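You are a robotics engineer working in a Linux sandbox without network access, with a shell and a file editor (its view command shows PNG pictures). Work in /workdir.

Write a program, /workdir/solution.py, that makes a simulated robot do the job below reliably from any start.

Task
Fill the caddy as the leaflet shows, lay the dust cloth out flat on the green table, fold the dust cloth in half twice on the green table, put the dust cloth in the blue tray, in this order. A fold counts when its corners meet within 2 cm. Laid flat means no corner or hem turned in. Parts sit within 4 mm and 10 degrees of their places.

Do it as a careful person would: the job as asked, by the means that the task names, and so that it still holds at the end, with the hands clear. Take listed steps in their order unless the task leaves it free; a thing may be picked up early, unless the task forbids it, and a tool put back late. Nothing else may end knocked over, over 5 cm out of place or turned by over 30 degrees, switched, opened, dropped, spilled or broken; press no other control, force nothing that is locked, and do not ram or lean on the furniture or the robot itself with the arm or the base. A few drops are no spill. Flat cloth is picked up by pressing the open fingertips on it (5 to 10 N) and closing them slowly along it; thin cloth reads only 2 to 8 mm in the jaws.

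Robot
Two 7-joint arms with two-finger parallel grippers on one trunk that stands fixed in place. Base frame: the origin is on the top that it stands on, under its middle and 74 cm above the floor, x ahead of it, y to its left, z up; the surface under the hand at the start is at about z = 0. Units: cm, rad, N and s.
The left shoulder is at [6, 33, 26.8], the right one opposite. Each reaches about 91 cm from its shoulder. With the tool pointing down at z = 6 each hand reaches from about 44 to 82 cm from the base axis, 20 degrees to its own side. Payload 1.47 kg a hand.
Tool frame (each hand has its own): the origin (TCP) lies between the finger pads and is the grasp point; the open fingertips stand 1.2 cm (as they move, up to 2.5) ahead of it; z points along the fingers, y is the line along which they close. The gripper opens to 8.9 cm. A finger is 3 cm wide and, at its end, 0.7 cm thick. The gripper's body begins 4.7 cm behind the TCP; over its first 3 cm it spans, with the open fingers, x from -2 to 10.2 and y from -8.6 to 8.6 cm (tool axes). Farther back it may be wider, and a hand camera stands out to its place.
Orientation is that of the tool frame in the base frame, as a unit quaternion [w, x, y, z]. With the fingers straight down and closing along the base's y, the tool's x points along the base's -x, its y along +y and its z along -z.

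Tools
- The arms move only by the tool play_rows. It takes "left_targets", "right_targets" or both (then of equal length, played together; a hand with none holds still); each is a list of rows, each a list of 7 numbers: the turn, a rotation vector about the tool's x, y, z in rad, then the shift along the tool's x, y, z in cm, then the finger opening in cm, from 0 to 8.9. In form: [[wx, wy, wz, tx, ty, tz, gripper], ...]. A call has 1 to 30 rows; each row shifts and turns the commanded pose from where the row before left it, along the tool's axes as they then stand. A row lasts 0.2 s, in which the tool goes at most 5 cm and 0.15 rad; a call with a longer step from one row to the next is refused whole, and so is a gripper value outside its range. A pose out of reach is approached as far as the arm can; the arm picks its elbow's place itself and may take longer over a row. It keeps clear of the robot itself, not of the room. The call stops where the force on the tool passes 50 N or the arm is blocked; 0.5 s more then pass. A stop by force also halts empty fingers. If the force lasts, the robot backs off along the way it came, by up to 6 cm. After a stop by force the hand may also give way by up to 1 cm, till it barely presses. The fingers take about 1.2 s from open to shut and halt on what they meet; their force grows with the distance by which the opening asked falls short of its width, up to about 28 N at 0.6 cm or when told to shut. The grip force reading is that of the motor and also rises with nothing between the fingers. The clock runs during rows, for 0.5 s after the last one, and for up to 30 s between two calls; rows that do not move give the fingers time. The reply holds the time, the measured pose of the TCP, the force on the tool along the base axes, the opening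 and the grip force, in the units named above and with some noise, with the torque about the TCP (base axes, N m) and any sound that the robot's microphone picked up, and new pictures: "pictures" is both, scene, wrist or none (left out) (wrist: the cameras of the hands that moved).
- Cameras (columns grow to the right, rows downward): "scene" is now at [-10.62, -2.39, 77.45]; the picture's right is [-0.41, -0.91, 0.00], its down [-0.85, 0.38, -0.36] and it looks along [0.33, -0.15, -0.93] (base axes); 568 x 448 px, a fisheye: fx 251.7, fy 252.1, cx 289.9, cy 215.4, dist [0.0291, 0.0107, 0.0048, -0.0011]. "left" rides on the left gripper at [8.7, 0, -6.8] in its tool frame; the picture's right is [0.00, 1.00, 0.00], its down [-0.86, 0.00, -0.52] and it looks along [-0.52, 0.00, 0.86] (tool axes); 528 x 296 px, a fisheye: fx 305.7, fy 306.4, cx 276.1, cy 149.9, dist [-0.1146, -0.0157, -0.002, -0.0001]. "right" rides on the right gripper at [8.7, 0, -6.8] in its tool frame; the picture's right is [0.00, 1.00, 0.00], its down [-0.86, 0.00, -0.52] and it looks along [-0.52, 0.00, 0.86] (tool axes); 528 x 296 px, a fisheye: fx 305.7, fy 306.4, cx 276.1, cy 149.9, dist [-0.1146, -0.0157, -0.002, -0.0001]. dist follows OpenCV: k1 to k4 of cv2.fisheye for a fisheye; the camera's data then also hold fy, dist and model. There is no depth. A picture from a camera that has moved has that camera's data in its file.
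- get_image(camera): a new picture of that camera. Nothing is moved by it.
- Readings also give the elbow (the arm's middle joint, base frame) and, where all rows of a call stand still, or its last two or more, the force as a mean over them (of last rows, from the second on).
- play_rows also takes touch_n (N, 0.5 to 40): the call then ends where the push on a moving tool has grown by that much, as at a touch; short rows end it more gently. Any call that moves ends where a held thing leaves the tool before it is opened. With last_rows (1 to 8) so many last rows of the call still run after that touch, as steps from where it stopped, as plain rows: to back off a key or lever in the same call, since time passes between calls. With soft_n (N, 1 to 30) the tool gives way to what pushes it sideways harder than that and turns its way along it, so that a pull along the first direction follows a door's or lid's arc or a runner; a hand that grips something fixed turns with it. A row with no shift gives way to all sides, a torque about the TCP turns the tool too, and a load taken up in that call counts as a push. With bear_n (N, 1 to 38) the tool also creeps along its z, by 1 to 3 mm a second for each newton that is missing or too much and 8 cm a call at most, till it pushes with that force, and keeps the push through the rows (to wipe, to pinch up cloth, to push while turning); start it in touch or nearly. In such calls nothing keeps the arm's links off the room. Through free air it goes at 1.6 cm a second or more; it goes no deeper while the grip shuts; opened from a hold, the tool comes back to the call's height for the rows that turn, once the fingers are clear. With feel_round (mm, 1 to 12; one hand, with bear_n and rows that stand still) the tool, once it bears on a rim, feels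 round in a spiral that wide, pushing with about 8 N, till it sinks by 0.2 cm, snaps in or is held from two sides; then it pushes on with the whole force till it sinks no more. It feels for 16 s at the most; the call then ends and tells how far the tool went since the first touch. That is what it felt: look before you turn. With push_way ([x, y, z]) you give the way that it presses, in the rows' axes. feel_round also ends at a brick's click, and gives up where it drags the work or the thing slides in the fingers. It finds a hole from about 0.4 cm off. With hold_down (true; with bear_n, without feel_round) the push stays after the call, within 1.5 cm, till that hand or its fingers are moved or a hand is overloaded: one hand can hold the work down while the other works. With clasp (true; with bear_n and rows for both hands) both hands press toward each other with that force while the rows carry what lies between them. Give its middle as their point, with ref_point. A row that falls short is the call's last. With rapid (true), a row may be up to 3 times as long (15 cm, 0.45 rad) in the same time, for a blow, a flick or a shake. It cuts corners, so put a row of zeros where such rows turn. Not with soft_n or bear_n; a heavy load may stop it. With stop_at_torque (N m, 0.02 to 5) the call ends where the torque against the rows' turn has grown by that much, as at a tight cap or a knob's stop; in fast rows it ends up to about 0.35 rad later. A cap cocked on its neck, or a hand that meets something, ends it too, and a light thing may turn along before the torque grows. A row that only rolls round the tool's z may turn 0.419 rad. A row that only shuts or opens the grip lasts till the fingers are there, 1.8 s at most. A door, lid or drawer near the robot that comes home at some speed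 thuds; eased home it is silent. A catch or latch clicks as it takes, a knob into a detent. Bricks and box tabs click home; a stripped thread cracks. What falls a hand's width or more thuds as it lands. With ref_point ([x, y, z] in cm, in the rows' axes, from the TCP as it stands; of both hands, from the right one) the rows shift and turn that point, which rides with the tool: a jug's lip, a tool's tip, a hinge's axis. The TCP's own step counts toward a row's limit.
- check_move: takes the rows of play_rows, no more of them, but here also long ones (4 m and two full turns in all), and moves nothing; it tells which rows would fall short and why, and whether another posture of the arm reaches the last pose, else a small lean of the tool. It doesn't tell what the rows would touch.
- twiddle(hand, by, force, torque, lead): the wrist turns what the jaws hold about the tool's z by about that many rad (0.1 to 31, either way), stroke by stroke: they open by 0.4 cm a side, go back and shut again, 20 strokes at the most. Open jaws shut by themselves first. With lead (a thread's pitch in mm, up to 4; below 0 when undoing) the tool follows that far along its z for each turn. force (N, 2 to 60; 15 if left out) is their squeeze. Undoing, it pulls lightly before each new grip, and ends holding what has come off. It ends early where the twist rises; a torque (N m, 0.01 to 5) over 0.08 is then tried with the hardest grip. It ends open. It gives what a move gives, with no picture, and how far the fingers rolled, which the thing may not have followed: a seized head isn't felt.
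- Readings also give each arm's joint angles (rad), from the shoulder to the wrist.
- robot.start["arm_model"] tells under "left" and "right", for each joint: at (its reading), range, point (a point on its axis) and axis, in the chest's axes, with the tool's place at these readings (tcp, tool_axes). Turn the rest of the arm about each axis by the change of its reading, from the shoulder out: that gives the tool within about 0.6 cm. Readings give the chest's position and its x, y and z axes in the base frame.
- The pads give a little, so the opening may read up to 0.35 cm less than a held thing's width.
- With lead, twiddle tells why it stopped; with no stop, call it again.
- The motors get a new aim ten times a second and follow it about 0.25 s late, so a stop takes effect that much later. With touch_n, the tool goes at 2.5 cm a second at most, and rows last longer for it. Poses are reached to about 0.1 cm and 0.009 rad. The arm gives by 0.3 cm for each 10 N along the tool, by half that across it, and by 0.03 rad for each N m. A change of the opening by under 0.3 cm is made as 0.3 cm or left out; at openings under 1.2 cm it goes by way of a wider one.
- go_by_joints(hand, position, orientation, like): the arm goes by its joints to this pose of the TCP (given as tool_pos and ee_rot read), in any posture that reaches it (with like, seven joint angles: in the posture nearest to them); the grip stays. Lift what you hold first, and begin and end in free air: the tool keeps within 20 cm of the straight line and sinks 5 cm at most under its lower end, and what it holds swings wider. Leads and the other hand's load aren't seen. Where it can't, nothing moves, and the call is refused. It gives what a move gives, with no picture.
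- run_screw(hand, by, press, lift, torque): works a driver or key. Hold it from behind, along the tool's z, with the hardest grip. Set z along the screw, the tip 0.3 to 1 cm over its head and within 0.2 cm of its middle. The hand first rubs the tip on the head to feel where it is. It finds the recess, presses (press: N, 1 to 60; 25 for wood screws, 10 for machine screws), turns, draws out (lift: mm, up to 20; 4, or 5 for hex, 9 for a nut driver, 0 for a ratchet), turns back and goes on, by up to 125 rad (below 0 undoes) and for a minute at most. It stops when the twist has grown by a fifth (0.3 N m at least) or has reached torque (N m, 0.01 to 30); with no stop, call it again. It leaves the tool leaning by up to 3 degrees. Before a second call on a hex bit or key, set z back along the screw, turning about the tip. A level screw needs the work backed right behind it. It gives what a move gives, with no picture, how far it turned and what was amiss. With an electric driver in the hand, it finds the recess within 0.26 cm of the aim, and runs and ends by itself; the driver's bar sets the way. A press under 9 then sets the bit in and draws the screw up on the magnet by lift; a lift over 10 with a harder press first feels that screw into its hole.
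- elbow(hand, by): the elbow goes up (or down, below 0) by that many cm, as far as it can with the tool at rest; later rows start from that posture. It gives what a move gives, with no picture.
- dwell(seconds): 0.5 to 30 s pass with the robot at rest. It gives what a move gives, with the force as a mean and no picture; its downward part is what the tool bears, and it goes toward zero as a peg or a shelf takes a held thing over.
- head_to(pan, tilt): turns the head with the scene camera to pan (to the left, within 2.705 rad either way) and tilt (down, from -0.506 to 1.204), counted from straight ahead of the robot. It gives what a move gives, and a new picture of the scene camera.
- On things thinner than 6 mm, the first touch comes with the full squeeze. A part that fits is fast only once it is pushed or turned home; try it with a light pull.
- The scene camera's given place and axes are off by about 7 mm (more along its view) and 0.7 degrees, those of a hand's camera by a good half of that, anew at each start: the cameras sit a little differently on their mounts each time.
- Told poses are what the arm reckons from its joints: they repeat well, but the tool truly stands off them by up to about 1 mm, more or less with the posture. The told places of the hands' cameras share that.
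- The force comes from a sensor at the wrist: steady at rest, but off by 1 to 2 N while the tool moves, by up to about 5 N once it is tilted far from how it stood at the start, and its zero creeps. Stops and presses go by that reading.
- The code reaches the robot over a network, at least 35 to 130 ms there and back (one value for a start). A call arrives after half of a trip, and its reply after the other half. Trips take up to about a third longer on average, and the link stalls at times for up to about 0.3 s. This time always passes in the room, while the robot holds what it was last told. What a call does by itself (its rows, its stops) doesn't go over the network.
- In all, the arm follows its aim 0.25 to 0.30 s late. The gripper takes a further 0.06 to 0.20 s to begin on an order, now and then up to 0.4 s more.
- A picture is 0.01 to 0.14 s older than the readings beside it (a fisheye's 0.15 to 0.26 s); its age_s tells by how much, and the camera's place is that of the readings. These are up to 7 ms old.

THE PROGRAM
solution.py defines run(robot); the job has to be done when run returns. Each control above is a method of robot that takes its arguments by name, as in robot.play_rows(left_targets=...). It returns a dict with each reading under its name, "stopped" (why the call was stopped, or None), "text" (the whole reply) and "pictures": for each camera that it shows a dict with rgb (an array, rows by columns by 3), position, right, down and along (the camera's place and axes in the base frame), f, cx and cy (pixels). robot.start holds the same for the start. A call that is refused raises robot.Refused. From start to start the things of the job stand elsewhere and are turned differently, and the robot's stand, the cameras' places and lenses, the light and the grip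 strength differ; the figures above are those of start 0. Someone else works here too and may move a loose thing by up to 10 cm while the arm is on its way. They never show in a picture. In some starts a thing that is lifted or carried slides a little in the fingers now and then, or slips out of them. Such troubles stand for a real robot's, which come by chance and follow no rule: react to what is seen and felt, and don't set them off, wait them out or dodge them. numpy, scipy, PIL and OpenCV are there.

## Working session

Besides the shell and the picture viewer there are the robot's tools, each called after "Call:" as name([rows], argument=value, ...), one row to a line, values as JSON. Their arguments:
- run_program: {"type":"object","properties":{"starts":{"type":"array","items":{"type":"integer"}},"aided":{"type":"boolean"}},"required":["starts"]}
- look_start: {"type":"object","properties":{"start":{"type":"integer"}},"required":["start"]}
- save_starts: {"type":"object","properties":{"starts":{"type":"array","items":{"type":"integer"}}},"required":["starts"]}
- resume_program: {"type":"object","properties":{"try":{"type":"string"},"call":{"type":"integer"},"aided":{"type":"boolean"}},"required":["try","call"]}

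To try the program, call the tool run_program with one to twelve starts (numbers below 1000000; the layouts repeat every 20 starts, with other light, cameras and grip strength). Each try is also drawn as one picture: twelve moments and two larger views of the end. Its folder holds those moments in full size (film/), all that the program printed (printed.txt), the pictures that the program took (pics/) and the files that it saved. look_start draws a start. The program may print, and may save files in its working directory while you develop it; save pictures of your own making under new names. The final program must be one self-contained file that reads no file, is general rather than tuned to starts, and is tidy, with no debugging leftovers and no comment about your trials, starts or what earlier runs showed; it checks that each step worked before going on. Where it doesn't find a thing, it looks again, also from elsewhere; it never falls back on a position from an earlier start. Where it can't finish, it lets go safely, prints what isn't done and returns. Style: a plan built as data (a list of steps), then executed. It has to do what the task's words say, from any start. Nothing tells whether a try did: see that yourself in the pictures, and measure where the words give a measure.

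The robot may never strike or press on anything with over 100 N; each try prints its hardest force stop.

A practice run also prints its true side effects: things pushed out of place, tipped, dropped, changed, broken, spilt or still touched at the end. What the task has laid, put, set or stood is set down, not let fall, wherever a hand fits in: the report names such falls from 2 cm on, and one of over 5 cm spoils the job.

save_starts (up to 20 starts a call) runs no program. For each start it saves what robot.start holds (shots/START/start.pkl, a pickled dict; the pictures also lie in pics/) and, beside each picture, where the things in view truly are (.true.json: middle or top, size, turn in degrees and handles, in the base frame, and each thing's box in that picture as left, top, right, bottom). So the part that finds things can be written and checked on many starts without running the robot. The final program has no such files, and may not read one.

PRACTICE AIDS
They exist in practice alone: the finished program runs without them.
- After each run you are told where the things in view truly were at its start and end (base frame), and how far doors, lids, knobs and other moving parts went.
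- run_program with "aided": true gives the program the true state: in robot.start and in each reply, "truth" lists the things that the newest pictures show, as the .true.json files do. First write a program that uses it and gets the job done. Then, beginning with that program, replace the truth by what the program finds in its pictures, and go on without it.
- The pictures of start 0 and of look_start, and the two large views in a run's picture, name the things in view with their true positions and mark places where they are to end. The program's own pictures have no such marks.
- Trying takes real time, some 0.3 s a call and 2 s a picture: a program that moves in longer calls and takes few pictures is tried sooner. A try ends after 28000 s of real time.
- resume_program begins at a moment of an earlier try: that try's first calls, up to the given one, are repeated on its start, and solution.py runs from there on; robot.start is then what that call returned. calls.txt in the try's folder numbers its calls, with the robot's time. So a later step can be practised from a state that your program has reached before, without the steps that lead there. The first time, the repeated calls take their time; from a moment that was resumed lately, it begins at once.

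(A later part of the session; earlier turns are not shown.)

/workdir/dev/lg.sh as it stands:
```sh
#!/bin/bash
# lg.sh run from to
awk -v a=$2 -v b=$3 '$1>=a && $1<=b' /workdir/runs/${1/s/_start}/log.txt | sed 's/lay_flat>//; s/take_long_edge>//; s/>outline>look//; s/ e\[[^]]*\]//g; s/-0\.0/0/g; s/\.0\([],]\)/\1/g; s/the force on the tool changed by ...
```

```bash
cd /workdir; dev/lg.sh 054s25 1 40 200; ls runs/054_start25 runs/054_start25/pics runs/054_start25/film; cat dev/pics.py | head -30
```

```text
1 inspect>aside t503 r[30.1,-48,31.9,155.2,0,0.4] F[0,-0.2,0.2] w4.03 
2 inspect>from_above t504 l[37,-4.1,32,179.8,21.1,0.1] F[0,0.1,-0.7] w8.9 
3 inspect>from_above>cells>look PIC left [[21.9,-15.1,0.3],[52.8,-15.5,0.2],[52.9,-15.4,0.1],[21.4,-15.6,0.1]] 0.52 0.8
4 fold_again>drag_to_edge t511 l[46.6,8.7,18.7,270.3,0.1,0.1] F[-0.1,0.1,-0.3] w8.9 r[46.7,-21.3,16.6,270.2,-0.3,0] F[0.1,-0.2,0.1] w4.03 
5 fold_again>drag_to_edge>drag t514 l[46.6,4.6,5,269.8,-0.3,0.2] F[-0.4,-0.1,-0.2] w0.0 r[46.8,-13.3,4.9,269.5,0,0] F[-0.4,-0.7,0.2] w0.0 
6 fold_again>drag_to_edge>drag t515 l[46.8,4.6,3.2,269.8,0.3,0] F[0,0,-0.3] w0.0 r[46.7,-13.3,3.2,270.2,0.2,0.1] F[0.1,-0.5,0.3] w0.0 
7 fold_again>drag_to_edge>drag t516 l[46.8,4.6,2.7,269.8,0.3,0] F[0,0.1,0.4] w0.0 r[46.7,-13.4,2.8,270,0.2,0] F[0.1,-0.3,0.3] w0.0 
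8 fold_again>drag_to_edge>drag t519 l[49.9,8.9,2.7,269.8,0,-0.3] F[-0.8,-1.3,4.2] w0.0 r[50,-8.9,2.7,270.2,0.2,0] F[-0.7,-1.4,4.1] w0.0 
9 fold_again>drag_to_edge>drag t520 l[49.9,9,13.8,270.2,0,-0.2] F[0,-0.1,-0.3] w0.0 r[50,-8.9,13.8,270.1,0,-0.2] F[-0.1,-0.2,0.5] w0.0 
10 fold_again>grip_at_edge t522 l[54,9,11.4,270.1,-29.7,-0.3] F[-0.2,-0.1,0.5] w6.94 r[54,-8.9,11.4,270.3,-30,0.1] F[0.1,0.5,-0.4] w6.94 
11 fold_again>grip_at_edge t528 l[52.9,9,1.2,270.3,-40.5,0.2] F[0.2,-0.1,0.7] w6.94 r[52.8,-9,1.2,269.7,-39.7,0.1] F[-0.3,1.3,-0.1] w6.94 
12 fold_again>grip_at_edge t532 l[55.6,8.9,2.4,269.7,-40,-0.2] F[-0.7,0,2.9] w0.32 r[55.7,-9,2.6,270.1,-40.4,0] F[-0.4,1.3,4.3] w0.35 
13 fold_again t536 l[59.9,8.8,33.6,269.8,0,0.5] F[-0.2,0,-0.2] w0.29 r[60,-8.9,33.4,269.9,-0.1,-0.4] F[-0.2,-0.3,0.2] w0.29 
14 fold_again t543 l[30.4,8.8,13,270,8.2,-0.1] F[-0.1,0.1,-0.5] w0.29 r[30.5,-8.9,13.1,270.1,8,0.2] F[0.1,-0.3,0.3] w0.29 
15 fold_again t546 l[34.1,8.9,13.9,269.8,0.4,-0.2] F[-0.2,0,-0.4] w0.29 r[34.2,-8.9,14,270.2,0.2,0.4] F[-0.2,-0.1,0.2] w0.29 
16 fold_again>free_end>cells>look PIC left [[51.1,-11.8,0.1],[34.1,-10.8,14],[34.2,-10.6,13.8],[51.5,-12.3,0.2]] 0.31 14.0
17 fold_again>free_end>cells>look PIC right [[51.1,-11.8,0.1],[34.1,-10.8,14],[34.2,-10.6,13.8],[51.5,-12.3,0.2]] 0.31 14.0
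18 fold_again t550 l[50,7.9,3.7,268.4,-35.3,0.9] F[-0.1,-0.2,0.7] w0.29 r[49.5,-10,3.7,268,-35,1] F[-0.1,0.9,0.3] w0.29 
19 fold_again t555 l[53.8,7.9,12.8,267.8,-10,0.5] F[-0.2,0,0] w2.53 r[53.2,-10.2,12.8,268.1,-10.1,0.4] F[0.2,-0.4,0.1] w2.5 
20 fold_again>inspect>aside t559 r[29.9,-47.9,32,154.9,0.2,0.3] F[0,-0.3,0.2] w2.5 
21 fold_again>inspect>from_above>mind_elbows t560 r[30,-47.9,32,155,0,0.2] F[0,-0.2,0.5] w2.5  right hand out of reach, approached as far as the arm can: row 1
22 fold_again>inspect>from_above t564 l[46.3,-1.1,24,180,21.2,-0.1] F[-0.1,0.4,-0.6] w8.9 
23 fold_again>inspect>from_above>cells>look PIC left [[51.6,-11.8,0.1],[51.1,-12,0.6],[51.1,-11.8,0.4],[52,-12.2,0.3]] 0.27 1.8
24 rep>corners PIC scene [[51.6,-11.8,0.1],[51.1,-12,0.6],[51.1,-11.8,0.4],[52,-12.2,0.3]] 0.27 1.8
25 stow>drag_to_edge t570 l[46,12,18.6,269.8,0,0.2] F[-0.1,0.1,-0.3] w8.9 r[45.8,-18,16.4,269.8,0,-0.5] F[-0.1,-0.5,-0.1] w2.5 
26 stow>drag_to_edge>drag t573 l[45.9,8,5,269.8,-0.1,0.2] F[-0.2,-0.1,-0.3] w0.0 r[45.6,-9.8,5.1,270.2,0.1,0.1] F[-0.1,-0.1,0.1] w0.0 
27 stow>drag_to_edge>drag t575 l[46.1,8,3.2,270.5,0.1,-0.2] F[-0.1,-0.1,-0.2] w0.0 r[45.6,-10,3.1,270.2,0.1,0.1] F[-0.1,-0.3,0.4] w0.0 
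28 stow>drag_to_edge>drag t576 l[46,8,2.8,270.3,0.1,-0.2] F[-0.2,-0.1,0.6] w0.0 r[45.7,-9.9,2.9,270.2,0.2,0.1] F[-0.4,-0.8,2.3] w0.0 
29 stow>drag_to_edge>drag t578 l[50.7,8.8,2.8,269.8,0.1,0.1] F[-1.6,0.1,4.4] w0.0 r[50.7,-9,2.9,269.7,-0.2,0.1] F[-1.3,-0.1,4.4] w0.0 
30 stow>drag_to_edge>drag t580 l[50.7,9,13.8,269.8,0.1,0.1] F[-0.3,0.2,-0.5] w0.0 r[50.6,-9,13.8,269.7,-0.2,0.1] F[0.7,-0.4,0.1] w0.0 
31 stow>aside t584 r[30.1,-48.1,32.1,154.9,-0.1,0] F[0.2,-0.1,-0.3] w0.0 
32 stow>slide_to_packet>slide>locate>rise t585 l[50.6,9,20,269.8,0.1,0.1] F[-0.1,-0.1,-0.3] w0.0 
33 stow>slide_to_packet>slide>locate t589 l[27.9,41.7,38,179.8,22,0.1] F[-0.1,-0.2,-0.9] w0.0 
34 stow>slide_to_packet>slide>locate>look PIC left [[56.4,-10.7,-0.8],[56.1,-11,0.3],[56.1,-10.8,0.1],[56.7,-11.2,-0.9]] 0.26 1.8
35 stow>slide_to_packet>slide>mind_elbows t590 l[27.9,41.7,38,179.9,21.9,0.1] F[-0.2,0.1,-0.8] w0.0  left hand out of reach, approached as far as the arm can: row 1
36 stow>slide_to_packet>slide t592 l[32.9,29.9,10,180.2,0,0.1] F[-0.3,0,-0.3] w3.01 
37 stow>slide_to_packet>slide t596 l[33,30,3.9,180.2,0,-0.5] F[-0.2,-0.1,-0.5] w3.01 
38 stow>slide_to_packet>slide>fingers t597 l[33,30,3.9,180.2,0,-0.5] F[-0.4,-0.5,-0.2] w0.29 
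39 stow>slide_to_packet>slide t604 l[33,15.8,3.9,180.2,0,0.1] F[-0.8,0.2,-0.2] w0.29 
40 stow>slide_to_packet>slide t605 l[33.1,14.8,3.9,180.2,0,0.1] F[-0.6,0.6,-0.2] w0.29 
runs/054_start25:
calls.txt
film
film.png
log.txt
pics
printed.txt
res.txt
solution.py

runs/054_start25/film:
00_0s.png
01_24s.png
02_58s.png
03_80s.png
04_117s.png
05_154s.png
06_216s.png
07_270s.png
08_388s.png
09_487s.png
10_631s.png
11_650s.png

runs/054_start25/pics:
309_left.json
309_left.png
312_left.json
312_left.png
327_left.json
327_left.png
328_right.json
328_right.png
334_left.json
334_left.png
335_scene.json
335_scene.png
345_left.json
345_left.png
357_left.json
357_left.png
367_scene.json
367_scene.png
# pics.py scale cols run:n,n,.. ... : montage of the pictures taken at (or last before) these calls -> my/a.png
import sys, glob, cv2, numpy as np
def pic_of(run, n):
    d = sorted(glob.glob(f'/workdir/runs/{run}' + ('' if '_' in run else '*')))[-1]
    calls = [int(l.split()[0]) for l in open(d + '/log.txt') if ' PIC ' in l or ' HEAD ' in l or (l.split()[1:2] == ['measure'] and 'w' not in l)]
    files = sorted(glob.glob(d + '/pics/*.png'), key=lambda f: int(f.split('/')[-1].split('_')[0]))
    files = files[len(files) - len(calls):]
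    k = max(i for i, c in enumerate(calls) if c <= n)
    return files[k], calls[k]
def montage(ims, cols, scale=1, out='/workdir/my/a.png'):
    ims = [cv2.resize(i, None, fx=scale, fy=scale, interpolation=cv2.INTER_AREA) for i in ims]
    h, w = max(i.shape[0] for i in ims), max(i.shape[1] for i in ims)
    ims = [np.pad(i, ((0, h - i.shape[0]), (0, w - i.shape[1]), (0, 0))) for i in ims]
    while len(ims) % cols and len(ims) > cols: ims.append(ims[0] * 0)
    cv2.imwrite(out, np.vstack([np.hstack(ims[i:i + cols]) for i in range(0, len(ims), cols)]))
def label(im, t): cv2.putText(im, t, (3, 18), 0, .6, (0, 255, 255), 2); return im
def wanted(args): return [(a.split(':')[0].replace('s', '_start'), int(n)) for a in args for n in a.split(':')[1].split(',')]
if __name__ == '__main__':
    ims = []
    for run, n in wanted(sys.argv[3:]):
        f, c = pic_of(run, n); im = cv2.imread(f)
        if 'scene' in f: im = im[40:336, 20:548]
        ims.append(label(im.copy(), f'{run[-7:]} {c} {f.split("_")[-1][0]}'))
    montage(ims, int(sys.argv[2]), float(sys.argv[1]))
```

```bash
cd /workdir; python3 dev/pics.py 1 3 054s25:3,16,17,23,24,34,45,54; python3 - <<'E'
import cv2
for f in ('10_631s','11_650s'):
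    im=cv2.imread(f'/workdir/runs/054_start25/film/{f}.png'); print(im.shape)
E
```

```text
(400, 640, 3)
(400, 640, 3)
```

View /workdir/my/a.png

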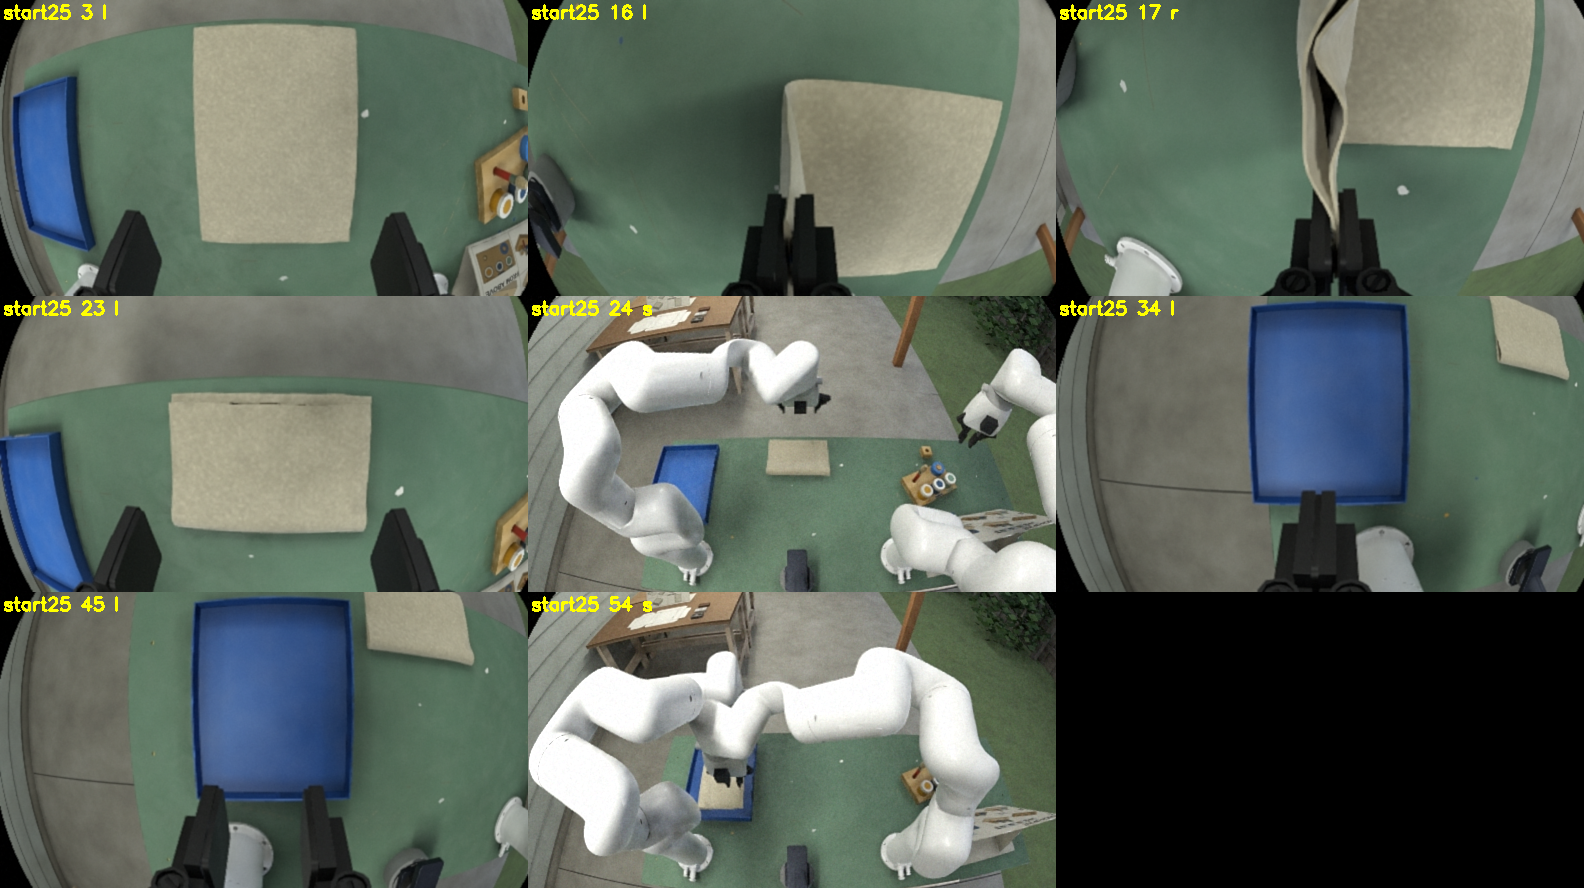

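View /workdir/runs/054_start25/film/10_631s.png

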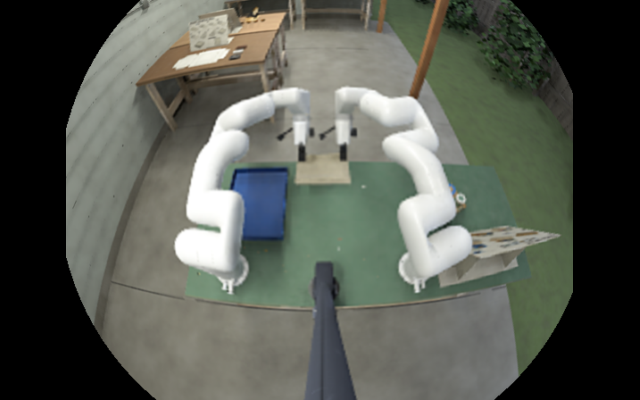

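```bash
cd /workdir; cat dev/res.sh; nproc; dev/res.sh 053 | cut -c1-150 | head -230
```

```text
#!/bin/bash
# res.sh run : short form of the notes of all starts of a run
for d in /workdir/runs/$1*; do echo "== ${d##*/}"; grep -vE "in the caddy|>> (measure|take the|lay the|make room)|find_lowest \[" $d/res.txt | sed 's/ t[0-9]* / /; s/Trouble//; s/pinch_tip/pt/; s/catch_lowest/catch/; s/true sides/T/; s/find_lowest None.*/lowest None/; s/measures/M/; s/ right/ R/; s/ left/ L/; s/True/ok/; s/False/NO/' | cut -c1-170 | awk '/!!|>>| M /{if(b)print b; b=""; print; next}{b=b $0 " | "}END{if(b)print b}'; done
2
== 053_start21
n132 find_edges 54.0 41.9 home [26.1  8.9 76.7] | n174 pt R ok w 0.76 | n188 catch L w 0.19 | n207 catch R w 0.19 | n209 stretch ok 51.9 w [0.19, 0.19
n233 M NO mid [36.5 -5.1] way 2.4 30.5 x 43.9 flaw 1.6 T [30.9, 29.0, 43.5, 45.5, 54.7, 52.6] open 0.96 top 1.7
n242 pt L ok w 0.27 | n248 pt R ok w 0.23 | n250 stretch ok 39.9 w [0.27, 0.19] | 
n266 M ok mid [36.7 -4.6] way -0.0 31.0 x 45.1 flaw 0.6 T [31.2, 31.3, 44.9, 44.9, 55.1, 54.3] open 1.0 top 0.7
n266 >> fold the cloth in half
n269 M ok mid [36.6 -4.6] way -0.1 31.1 x 45.1 flaw 0.6 T [31.2, 31.3, 44.9, 44.9, 55.1, 54.3] open 1.0 top 0.7
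n281 M ok mid [37.2 -4.5] way -0.1 31.2 x 22.2 flaw 0.4 T [31.2, 31.2, 0.5, 0.5, 31.6, 30.8] open 0.52 top 0.9
n281 >> fold the cloth in half again
n291 !! ('the fingers did not get all the layers of the cloth') @ fold_again>grip_at_edge
n295 !! ('a pose is out of reach') @ make_room>set_down>aside>go
n299 !! ('a pose is out of reach') @ make_room>set_down>aside>go
== 053_start24
n110 find_edges 53.9 41.9 home [27.  10.3 76.5] | n152 pt R ok w 0.23 | n162 lowest None | n171 lowest None | n184 catch L w 0.21 | n205 catch R w 0.2
n237 M NO mid [35.7 -6.1] way -0.6 30.2 x 43.6 flaw 2.5 T [28.1, 30.2, 45.0, 38.9, 46.8, 54.8] open 0.95 top 1.9
n244 !! ('stopped in row 3 (left hand): the force on the tool passed its limit at 50 N (the readings are from after the stop); the commanded pose is n
n278 pt R ok w 0.23 | n292 catch L w 0.21 | n312 catch R w 0.16 | n314 stretch ok 52.2 w [0.21, 0.16] | n323 covered NO | n328 pt R ok w 0.23 | n330 s
n338 M NO mid [34.9 -5.1] way 3.4 28.7 x 43.6 flaw 2.8 T [30.0, 23.4, 45.3, 44.1, 52.1, 51.8] open 0.89 top 3.5
n347 pt L ok w 0.21 | n353 pt R ok w 0.23 | n355 stretch NO 40.9 w [0.0, 0.23] | 
n355 !! ('the hands do not hold a long edge of the cloth') @ lay_flat>lay_outward
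n382 pt R ok w 0.88 | n396 catch L w 0.21 | n415 catch R w 0.31 | n417 stretch ok 51.8 w [0.21, 0.31] | n440 catch R w 0.23 | n442 stretch ok 52.0 w [
n554 !! ('the hands did not get to the ends of a long edge') @ lay_flat>take_long_edge
== 053_start25
n109 find_edges 54.0 51.8 home [32.2 22.9 75.7] | n146 pt R ok w 0.35 | n160 catch L w 0.19 | n181 catch R w 0.19 | n183 stretch ok 51.8 w [0.19, 0.19
n250 M ok mid [36.  -1.4] way -2.0 30.7 x 43.8 flaw 0.9 T [30.4, 31.3, 45.4, 43.3, 53.4, 54.7] open 0.98 top 0.9
n250 >> fold the cloth in half
n253 M ok mid [36.  -1.4] way -2.1 30.8 x 43.9 flaw 1.0 T [30.4, 31.3, 45.4, 43.3, 53.4, 54.7] open 0.98 top 0.9
n264 M ok mid [37.3 -4.3] way -0.2 30.9 x 21.9 flaw 0.3 T [30.9, 31.5, 0.2, 0.7, 31.0, 31.4] open 0.52 top 0.8
n264 >> fold the cloth in half again
n273 grip_at_edge [0.32, 0.32] | n276 near_end [33.9 -0.4] 0.5 | 
n284 M ok mid [41.6 -0.4] way 0.3 14.9 x 21.8 flaw 0.5 T [0.5, 0.9, 0.4, 0.8, 0.6, 0.5] open 0.26 top 1.9
n284 >> put the cloth in the tray
n322 grip_at_edge [1.28, 1.47] | 
n329 M NO mid [34.2 27.3] way 0.6 23.2 x 15.9 flaw 1.9 T [2.6, 0.5, 16.2, 14.4, 14.2, 16.4] open 0.28 top 4.0
n329 !! ('the edges of the cloth do not meet') @ stow>inspect
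n390 pt R ok w 0.29 | n404 catch L w 0.32 | n424 catch R w 0.19 | n426 stretch ok 52.0 w [0.32, 0.19] | n435 covered ok | n454 catch R w 0.19 | n456 s
n509 M NO mid [34.7 -0.9] way 5.9 29.9 x 43.4 flaw 1.7 T [29.4, 30.5, 45.4, 41.0, 53.6, 51.4] open 0.94 top 2.4
n518 pt L ok w 0.32 | n521 pt R NO w 5.63 | n524 pt R NO w 5.63 | 
n524 !! ('a far corner of the cloth could not be pinched') @ lay_flat>lay_outward
n553 pt R ok w 0.29 | n567 catch L w 0.19 | n587 catch R w 0.26 | n589 stretch ok 52.0 w [0.19, 0.26] | n597 covered NO | n609 pt R ok w 0.26 | n611 s
n619 M NO mid [34.8 -1.6] way 2.7 30.2 x 42.4 flaw 2.9 T [29.9, 29.1, 41.5, 40.5, 48.1, 52.8] open 0.9 top 2.3
n628 pt L ok w 0.32 | n631 pt R NO w 5.57 | n634 pt R NO w 5.57 | 
n634 !! ('a far corner of the cloth could not be pinched') @ lay_flat>lay_outward
== 053_start26
n109 find_edges 49.1 46.8 home [26.5 14.3 95.2] | n150 pt R ok w 0.63 | 
n151 !! ('stopped in row 3 (right hand): the held thing L the tool; the commanded pose is now the measured one') @ lay_flat>take_long_edge>catch>go
n191 pt R ok w 0.27 | n227 catch L w 0.21 | n248 catch R w 0.21 | n250 stretch ok 51.4 w [0.21, 0.21] | n259 covered NO | n264 pt R ok w 0.27 | n266 s
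n273 M NO mid [31.4 -2. ] way -3.5 30.1 x 41.9 flaw 3.0 T [30.4, 25.5, 45.0, 41.5, 52.7, 50.1] open 0.91 top 3.5
n289 pt L ok w 0.24 | n292 pt R NO w 5.55 | n295 pt R NO w 5.55 | 
n295 !! ('a far corner of the cloth could not be pinched') @ lay_flat>lay_outward
n323 pt R ok w 0.36 | n337 catch L w 0.21 | n378 lowest None | n391 catch R w 0.15 | n393 stretch ok 51.9 w [0.21, 0.15] | n417 catch R w 0.21 | n419 
n450 M NO mid [30.5 -1.4] way 2.6 28.9 x 43.6 flaw 2.3 T [23.5, 26.7, 39.7, 45.2, 49.1, 49.3] open 0.9 top 1.9
n466 pt L ok w 0.24 | n469 pt R NO w 5.55 | n472 pt R NO w 5.55 | 
n472 !! ('a far corner of the cloth could not be pinched') @ lay_flat>lay_outward
== 053_start28
n109 find_edges 54.0 51.8 home [ 33.5  25.  107.1] | n146 pt R ok w 0.28 | n160 catch L w 0.2 | n181 catch R w 0.2 | n183 stretch ok 52.0 w [0.2, 0.2]
n243 M NO mid [36.  -1.7] way -1.9 30.4 x 44.1 flaw 1.4 T [30.7, 31.1, 45.3, 43.3, 53.0, 55.0] open 0.97 top 0.6
n252 pt L ok w 0.24 | n258 pt R ok w 0.28 | n260 stretch ok 38.1 w [0.24, 0.28] | 
n276 M ok mid [36.8 -0.2] way -0.0 30.8 x 44.7 flaw 0.6 T [31.2, 31.5, 44.5, 44.6, 54.3, 54.6] open 1.0 top 0.8
n276 >> fold the cloth in half
n279 M ok mid [36.7 -0.1] way 0.1 30.8 x 44.8 flaw 0.6 T [31.2, 31.5, 44.5, 44.6, 54.3, 54.6] open 1.0 top 0.8
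n291 M ok mid [37.  -4.6] way -0.6 31.0 x 22.2 flaw 1.3 T [31.1, 31.5, 0.4, 0.5, 31.2, 31.4] open 0.52 top 0.9
n291 >> fold the cloth in half again
n301 grip_at_edge [0.32, 0.28] | n304 near_end [33.6 -1.4] 3.4 | 
n312 M ok mid [41.1 -1.2] way 1.7 14.9 x 22.0 flaw 0.5 T [0.3, 1.3, 0.5, 0.6, 0.7, 0.9] open 0.27 top 1.9
n312 >> put the cloth in the tray
n340 grip_at_edge [1.36, 1.48] | 
n347 M NO mid [34.6 28. ] way -7.7 22.6 x 16.7 flaw 3.3 T [1.0, 1.3, 16.6, 15.9, 16.3, 16.2] open 0.29 top 4.5
n347 !! ('the edges of the cloth do not meet') @ stow>inspect
n408 pt R ok w 0.32 | n431 catch L w 0.24 | n452 catch R w 0.24 | n454 stretch ok 51.9 w [0.24, 0.24] | n478 catch R w 0.16 | n480 stretch ok 52.0 w [
n593 !! ('the hands did not get to the ends of a long edge') @ lay_flat>take_long_edge
n622 pt R ok w 0.76 | n636 catch L w 0.28 | n657 catch R w 0.24 | n659 stretch ok 51.8 w [0.28, 0.2] | n668 covered NO | n673 pt R ok w 0.24 | n675 st
n683 M NO mid [36.  -1.1] way 2.0 27.8 x 43.5 flaw 2.8 T [30.8, 23.9, 45.4, 42.6, 52.7, 50.5] open 0.89 top 2.1
n692 pt L ok w 0.24 | n698 pt R ok w 0.24 | n700 stretch ok 38.0 w [0.24, 0.24] | 
n716 M ok mid [36.9  0.1] way 0.7 31.1 x 44.7 flaw 0.5 T [31.4, 31.3, 44.5, 44.5, 54.5, 54.3] open 1.0 top 0.8
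n716 >> fold the cloth in half
n719 M ok mid [36.8  0.2] way 0.9 31.1 x 44.8 flaw 0.6 T [31.4, 31.3, 44.5, 44.5, 54.5, 54.3] open 1.0 top 0.8
n731 M ok mid [37.1 -4.8] way -0.5 31.1 x 22.2 flaw 1.1 T [31.3, 31.2, 0.6, 0.4, 31.4, 31.1] open 0.52 top 0.9
n731 >> fold the cloth in half again
n741 grip_at_edge [0.28, 0.28] | n744 near_end [33.4 -1.9] 4.1 | 
n752 M ok mid [40.7 -1.5] way 3.0 15.0 x 22.1 flaw 0.4 T [0.7, 0.9, 0.7, 0.4, 1.0, 0.5] open 0.27 top 1.9
n752 >> put the cloth in the tray
n779 grip_at_edge [0.64, 1.28] | 
n787 M ok mid [33.5 27.3] way -1.3 21.4 x 15.6 flaw 1.4 T [1.7, 0.7, 14.4, 14.3, 14.7, 13.9] open 0.27 top 4.5
n787 >> slide the tray back to its place
== 053_start36
n107 find_edges 54.1 51.7 home [25.4 12.3 79.7] | n149 pt R ok w 0.37 | n163 catch L w 0.2 | n184 catch R w 0.2 | n186 stretch ok 52.0 w [0.2, 0.2] | 
n210 M NO mid [34.4 -1.6] way 4.2 30.4 x 44.2 flaw 1.1 T [30.6, 30.7, 45.8, 42.9, 53.3, 54.4] open 0.97 top 1.3
n226 pt L ok w 0.24 | n232 pt R ok w 0.24 | n234 stretch ok 38.8 w [0.24, 0.24] | 
n251 M ok mid [37.  0.] way -0.1 30.9 x 44.9 flaw 0.6 T [31.4, 31.4, 44.5, 45.0, 55.0, 54.3] open 1.0 top 0.8
n251 >> fold the cloth in half
n254 M ok mid [37. -0.] way -0.0 31.0 x 45.0 flaw 0.6 T [31.4, 31.4, 44.5, 45.0, 55.0, 54.3] open 1.0 top 0.8
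n266 M ok mid [36.8 -4.3] way -0.3 31.3 x 22.0 flaw 1.1 T [31.3, 31.6, 0.9, 0.6, 32.1, 30.8] open 0.52 top 2.2
n266 >> fold the cloth in half again
n275 grip_at_edge [0.31, 0.27] | 
n278 !! ('the near end of the cloth is out of shape') @ fold_again>near_end
n305 pt R ok w 0.41 | n315 lowest None | n324 lowest None | n333 lowest None | n342 lowest None | n351 lowest None | n360 lowest None | 
n360 !! ('the hanging corner of the cloth could not be caught') @ lay_flat>take_long_edge>catch
n402 pt R ok w 0.31 | n425 catch L w 0.31 | n454 catch R w 0.27 | n456 stretch ok 34.7 w [0.31, 0.27] | n485 catch L w 0.37 | n487 stretch ok 36.4 w [
n615 !! ('the hands did not get to the ends of a long edge') @ lay_flat>take_long_edge
```

```bash
cd /workdir; for s in 24 28 25 26 21 36; do echo s$s $(grep -E "change_over>overview.* PIC" runs/053_start$s/log.txt | awk '{printf "%s,", $1}'); done; dev/lg.sh 053s24 415 445 210
```

```text
s24 210,318,420,446,473,498,524,549,
s28 187,216,458,484,509,535,562,588,663,
s25 187,223,430,459,489,592,
s26 254,396,423,
s21 213,
s36 190,
415 catch_lowest t754 l[37,8.6,34.9,159.6,0.1,0.3] F[0.1,0,-0.3] w0.21 r[40.8,-4,25,99.7,-13.8,78.5] F[-0.3,-1.1,0.2] w0.31 
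416 stretch t758 l[34,12.6,30.6,270.2,0,-0.2] F[0.3,-0.3,-0.4] w0.21 r[34.1,-21.4,30.5,90.3,0.2,0.5] F[-0.1,-0.9,-0.3] w0.31 
417 stretch t762 l[33.9,21.5,30.6,270.1,0,-0.3] F[0.3,-1.9,0] w0.21 r[33.9,-30.3,30.6,89.8,0.1,0.1] F[0,0.9,0.2] w0.31 
418 change_over t766 l[19.4,20.8,27.5,269.9,-8.4,8] F[0.5,-0.9,0] w0.21 r[19.9,-29.6,27.4,89.8,-19.5,-4.9] F[-0.1,-0.2,-0.3] w0.31 
419 change_over t770 l[48.9,21.1,6.6,270,-0.2,0.1] F[0.2,-0.6,-0.6] w0.21 r[48.8,-29.7,6.6,90.2,0,-0.2] F[-0.9,-0.5,0.5] w0.31 
420 change_over>overview PIC scene [[48.9,23.4,8.2],[32,3.6,0.3],[48.8,-32.6,4.3],[35.5,-16.4,0.1]] 0.38 9.8
421 change_over>let_go>fingers t772 r[48.8,-29.8,6.6,90.2,0,-0.2] F[-0.7,-1,0.6] w5.59 
422 change_over>let_go t773 r[48.8,-29.8,14,90.2,0.1,-0.2] F[-0.3,-0.6,0.2] w5.59 
423 let_go>fingers t774 r[48.9,-29.8,14,90.2,0,-0.2] F[-0.4,-0.8,0.4] w5.59 
424 let_go t774 r[48.9,-29.8,14,90.2,0,-0.2] F[-0.6,-0.7,0.3] w5.59 
425 aside t777 r[29.9,-48.1,32.1,155,0,0] F[-0.5,-0.7,0.4] w5.59 
426 catch_lowest t779 l[48.8,21.1,30,270,-0.3,0.2] F[0.3,-0.3,-0.6] w0.21 
427 catch_lowest t786 l[38.1,-1.2,65.2,74.7,34.6,-38.9] F[1.1,0,-2.2] w0.21 
428 catch_lowest t787 l[37.4,-2.6,67.5,61.4,36.8,-41.3] F[0.8,-0.2,-2] w0.21 
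429 catch_lowest>find_lowest t789 r[51.7,-17,23,134.8,-36.6,37.1] F[0.2,-0.4,0.8] w8.89 
430 catch_lowest>find_lowest>look PIC right [[35.1,-3.2,69.1],[38.3,-5,41.9],[39.5,0.1,15.9],[39.1,5,26.8]] 0.09 69.2
431 catch_lowest>find_lowest t792 l[37.4,-2.6,60.6,61,36.4,-41.3] F[0.9,0,-2.2] w0.21 
432 catch_lowest>find_lowest>look PIC right [[35.2,-3.2,62.1],[37.6,-4.5,34.9],[39.4,-0.5,8.9],[39.1,5,19.9]] 0.08 62.3
433 catch_lowest>find_lowest t795 r[37.3,-22.3,23.1,85.1,4.5,51.8] F[-0.5,-1.5,0.6] w8.89 
434 catch_lowest>find_lowest>look PIC right [[35.2,-3.2,62.2],[38.1,-4.6,34.9],[39.3,0,8.9],[38.5,5,19.8]] 0.09 62.3
435 catch_lowest>find_lowest t798 l[37.5,-2.6,67.5,61.6,37.1,-41.5] F[0.8,0,-2] w0.21 
436 catch_lowest>find_lowest>look PIC right [[35.3,-3.1,69.1],[38.2,-4.4,41.8],[39.5,0,15.8],[38.8,5,26.7]] 0.09 69.2
437 catch_lowest t800 l[37.5,-2.6,67.5,61.6,37.1,-41.5] F[0.8,0,-2] w0.21 r[42.4,-12.7,19.5,100,-14,78.9] F[-0.3,-1.5,0.7] w8.89 
438 catch_lowest t802 r[40.1,0.1,19.4,100,-14.1,78.9] F[-0.4,-1,0.7] w8.89 
439 catch_lowest>fingers t804 r[40.1,0.1,19.4,99.9,-14,78.9] F[-0.3,-1,0.6] w0.23 
440 catch_lowest t808 l[36.9,8.8,33.6,160.1,0.2,0.3] F[0.1,-0.1,-0.2] w0.21 r[40.2,-8,23.7,100,-13.7,78.3] F[-0.3,-1.1,0.7] w0.23 
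441 stretch t812 l[33.9,12.6,30.7,269.7,-0.2,0.2] F[0.6,0.1,0] w0.21 r[34.1,-21.4,30.5,90.2,0.1,0.2] F[0,-0.7,0.6] w0.23 
442 stretch t816 l[33.9,21.6,30.6,270.3,-0.1,-0.2] F[0.3,-2.2,-0.4] w0.21 r[33.9,-30.4,30.5,89.7,0.1,-0.2] F[-0.5,1.2,0.1] w0.23 
443 change_over t819 l[19.4,20.8,27.5,270.2,-8.4,7.9] F[0.4,-1.3,0.2] w0.21 r[19.8,-29.7,27.6,90.2,-19.5,-4.5] F[-0.4,0,0.2] w0.23 
444 change_over>mind_elbows t820 l[19.4,20.8,27.5,270.1,-8.4,7.7] F[0.5,-1.2,0.1] w0.21  left hand out of reach, approached as far as the arm can: row 1
445 change_over t825 l[48.9,21.1,6.6,269.8,-0.1,0.1] F[0.1,-0.8,-0.1] w0.21 r[48.9,-29.8,6.5,90.1,-0.2,0.1] F[-0.6,-0.2,0.5] w0.23 
```

```bash
cd /workdir; python3 dev/pics.py 0.75 4 053s24:210,318,420,446,473 053s28:187,216,458,484,663 053s25:187,223,430,459,489,592 053s26:254,396,423 053s21:213
```

```text
(no output)
```

View /workdir/my/a.png

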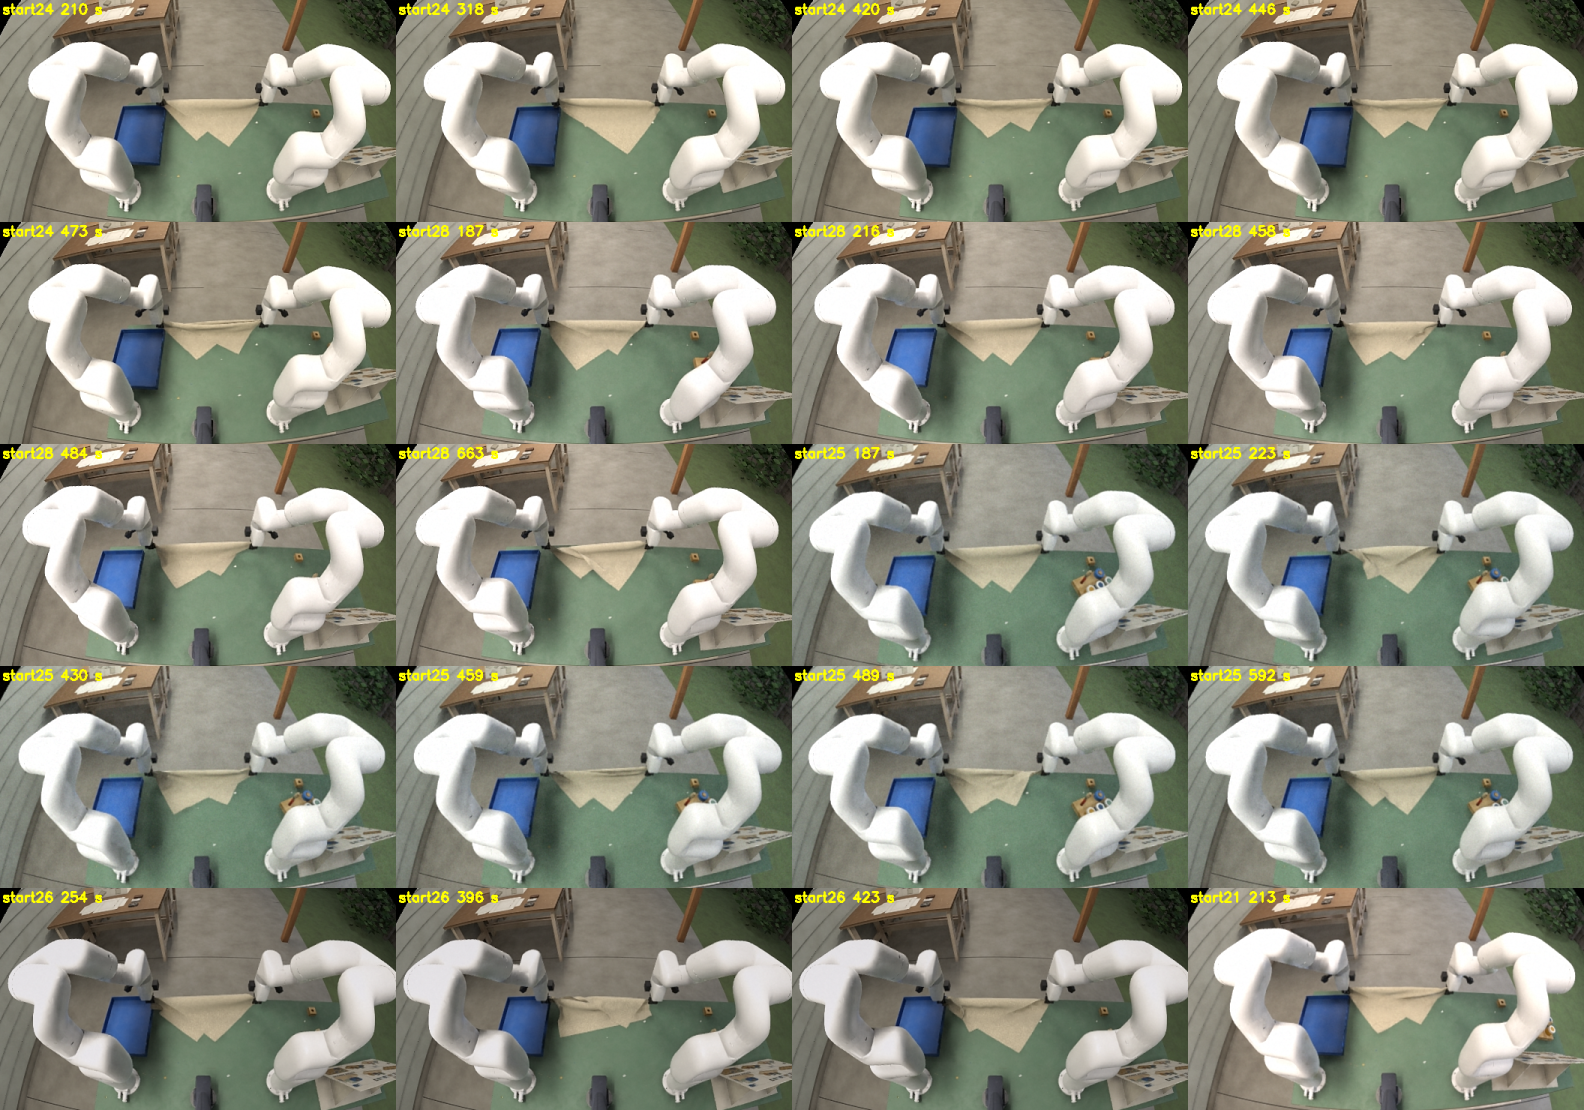

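```bash
cd /workdir; dev/lg.sh 053s25 508 525 190; dev/lg.sh 053s26 286 296 190; python3 dev/pics.py 0.75 4 053s25:509,512,514,519,521,619,629,631 053s26:273,290,292,450,467,469
```

```text
508 is_flat>from_above t1019 l[32.5,-0.2,47,179.9,21.1,0.3] F[0,-0.7,-1.4] w8.9 
509 is_flat>from_above PIC left [[16.9,18.8,0.1],[46,23,0.1],[51.6,-22.1,0.1],[21.1,-22,0.1]] 0.94 2.4
510 lay_outward>aside t1023 l[29.9,42,29.9,194.8,-0.1,0] F[-0.1,-0.7,-0.8] w8.9 r[30,-48,32.1,154.9,-0.1,-0.1] F[-0.5,-0.4,0] w5.63 
511 lay_outward>overview PIC scene [[16.9,18.8,0.1],[46,23,0.1],[51.6,-22.1,0.1],[21.1,-22,0.1]] 0.94 2.4
512 lay_outward>overview PIC scene [[16.9,18.8,0.1],[46,23,0.1],[51.6,-22.1,0.1],[21.1,-22,0.1]] 0.94 2.4
513 lay_outward>pinch_tip>look_at_tip>mind_elbows t1025 l[29.9,42,29.9,194.8,-0.1,0] F[-0.2,-0.6,-0.8] w8.9  left hand out of reach, approached as far as the arm can: row 1
514 lay_outward>pinch_tip>look_at_tip t1028 l[41.3,20.7,13.2,135.1,0,-0.3] F[0,-0.6,-0.7] w5.6 
515 lay_outward>pinch_tip>look_at_tip PIC left [[16.9,18.8,0.1],[46,23,0.1],[51.6,-22.1,0.1],[21.1,-22,0.1]] 0.94 2.4
516 lay_outward>pinch_tip>squeeze t1030 l[44,19.9,5,144.5,-0.1,-0.1] F[-0.2,-0.6,-1] w5.6 
517 lay_outward>pinch_tip>squeeze t1031 l[43.9,19.8,3.2,144.4,0,0] F[-0.1,-0.4,-0.6] w5.6 
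518 lay_outward>pinch_tip>squeeze t1035 l[44.1,19.7,2.6,144.4,0.1,0.1] F[-0.6,-1,6] w0.32 
519 lay_outward>overview PIC scene [[17.4,21.4,0.3],[44.7,20.7,0],[52.3,-20.8,0.1],[21.5,-22.1,0.2]] 0.97 1.5
520 lay_outward>pinch_tip>look_at_tip t1038 r[49.2,-49.2,13,225.1,-0.1,0.1] F[-0.6,0.1,0.4] w5.63 
521 lay_outward>pinch_tip>look_at_tip PIC right [[17.4,21.4,0.3],[44.7,20.7,0],[52.3,-20.8,0.1],[21.5,-22.1,0.2]] 0.97 1.5
522 lay_outward>overview PIC scene [[17.4,21.4,0.3],[44.7,20.7,0],[52.3,-20.8,0.1],[21.5,-22.1,0.2]] 0.97 1.5
523 lay_outward>pinch_tip>look_at_tip t1040 r[49.1,-49.3,13,225.1,-0.1,0.1] F[-0.5,0,0.2] w5.63 
524 lay_outward>pinch_tip>look_at_tip PIC right [[17.4,21.4,0.3],[44.7,20.7,0],[52.3,-20.8,0.1],[21.5,-22.1,0.2]] 0.97 1.5
525 make_room>set_down>fingers t1041 l[44.1,19.7,2.6,144.4,0.1,0.1] F[-0.5,-0.5,7] w0.32 r[49.1,-49.3,13,225.1,-0.1,0.1] F[-0.3,-0.1,0.3] w5.63 
286 lay_outward>pinch_tip>look_at_tip PIC left [[15.2,-20.3,0.3],[45.7,-22.9,0.1],[47.2,21.3,0.1],[19.5,19.7,1.6]] 0.9 3.7
287 lay_outward>pinch_tip>squeeze t511 l[44.6,18.8,5,133.7,0.2,-0.2] F[0.2,0,0.3] w5.61 
288 lay_outward>pinch_tip>squeeze t512 l[44.6,18.8,3.2,133.2,0.1,0] F[0.4,-0.1,0] w5.61 
289 lay_outward>pinch_tip>squeeze t517 l[44.9,18.7,2.6,133.4,0.3,-0.1] F[0.1,0.1,5.9] w0.24 
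290 lay_outward>overview PIC scene [[15.9,-18.8,0.3],[46.3,-21.8,0.1],[45.5,19.3,0],[19.2,19.5,2]] 0.87 3.7
291 lay_outward>pinch_tip>look_at_tip t520 r[45.8,-49.3,13.1,225.1,0.2,0.1] F[-0.2,-0.4,0.6] w5.55 
292 lay_outward>pinch_tip>look_at_tip PIC right [[15.9,-18.8,0.3],[46.3,-21.8,0.1],[45.5,19.3,0],[19.2,19.5,2]] 0.87 3.7
293 lay_outward>overview PIC scene [[15.9,-18.8,0.3],[46.3,-21.8,0.1],[45.5,19.3,0],[19.2,19.5,2]] 0.87 3.7
294 lay_outward>pinch_tip>look_at_tip t521 r[45.6,-49.2,13.1,225.1,0.3,0.1] F[-0.3,-0.4,0.6] w5.55 
295 lay_outward>pinch_tip>look_at_tip PIC right [[15.9,-18.8,0.3],[46.3,-21.8,0.1],[45.5,19.3,0],[19.2,19.5,2]] 0.87 3.7
296 make_room>set_down>fingers t523 l[44.9,18.7,2.6,133.4,0.3,-0.1] F[-0.3,1.1,7.7] w0.24 r[45.7,-49.2,13.1,225.1,0.2,0.1] F[-0.3,-0.4,0.5] w5.55 
```

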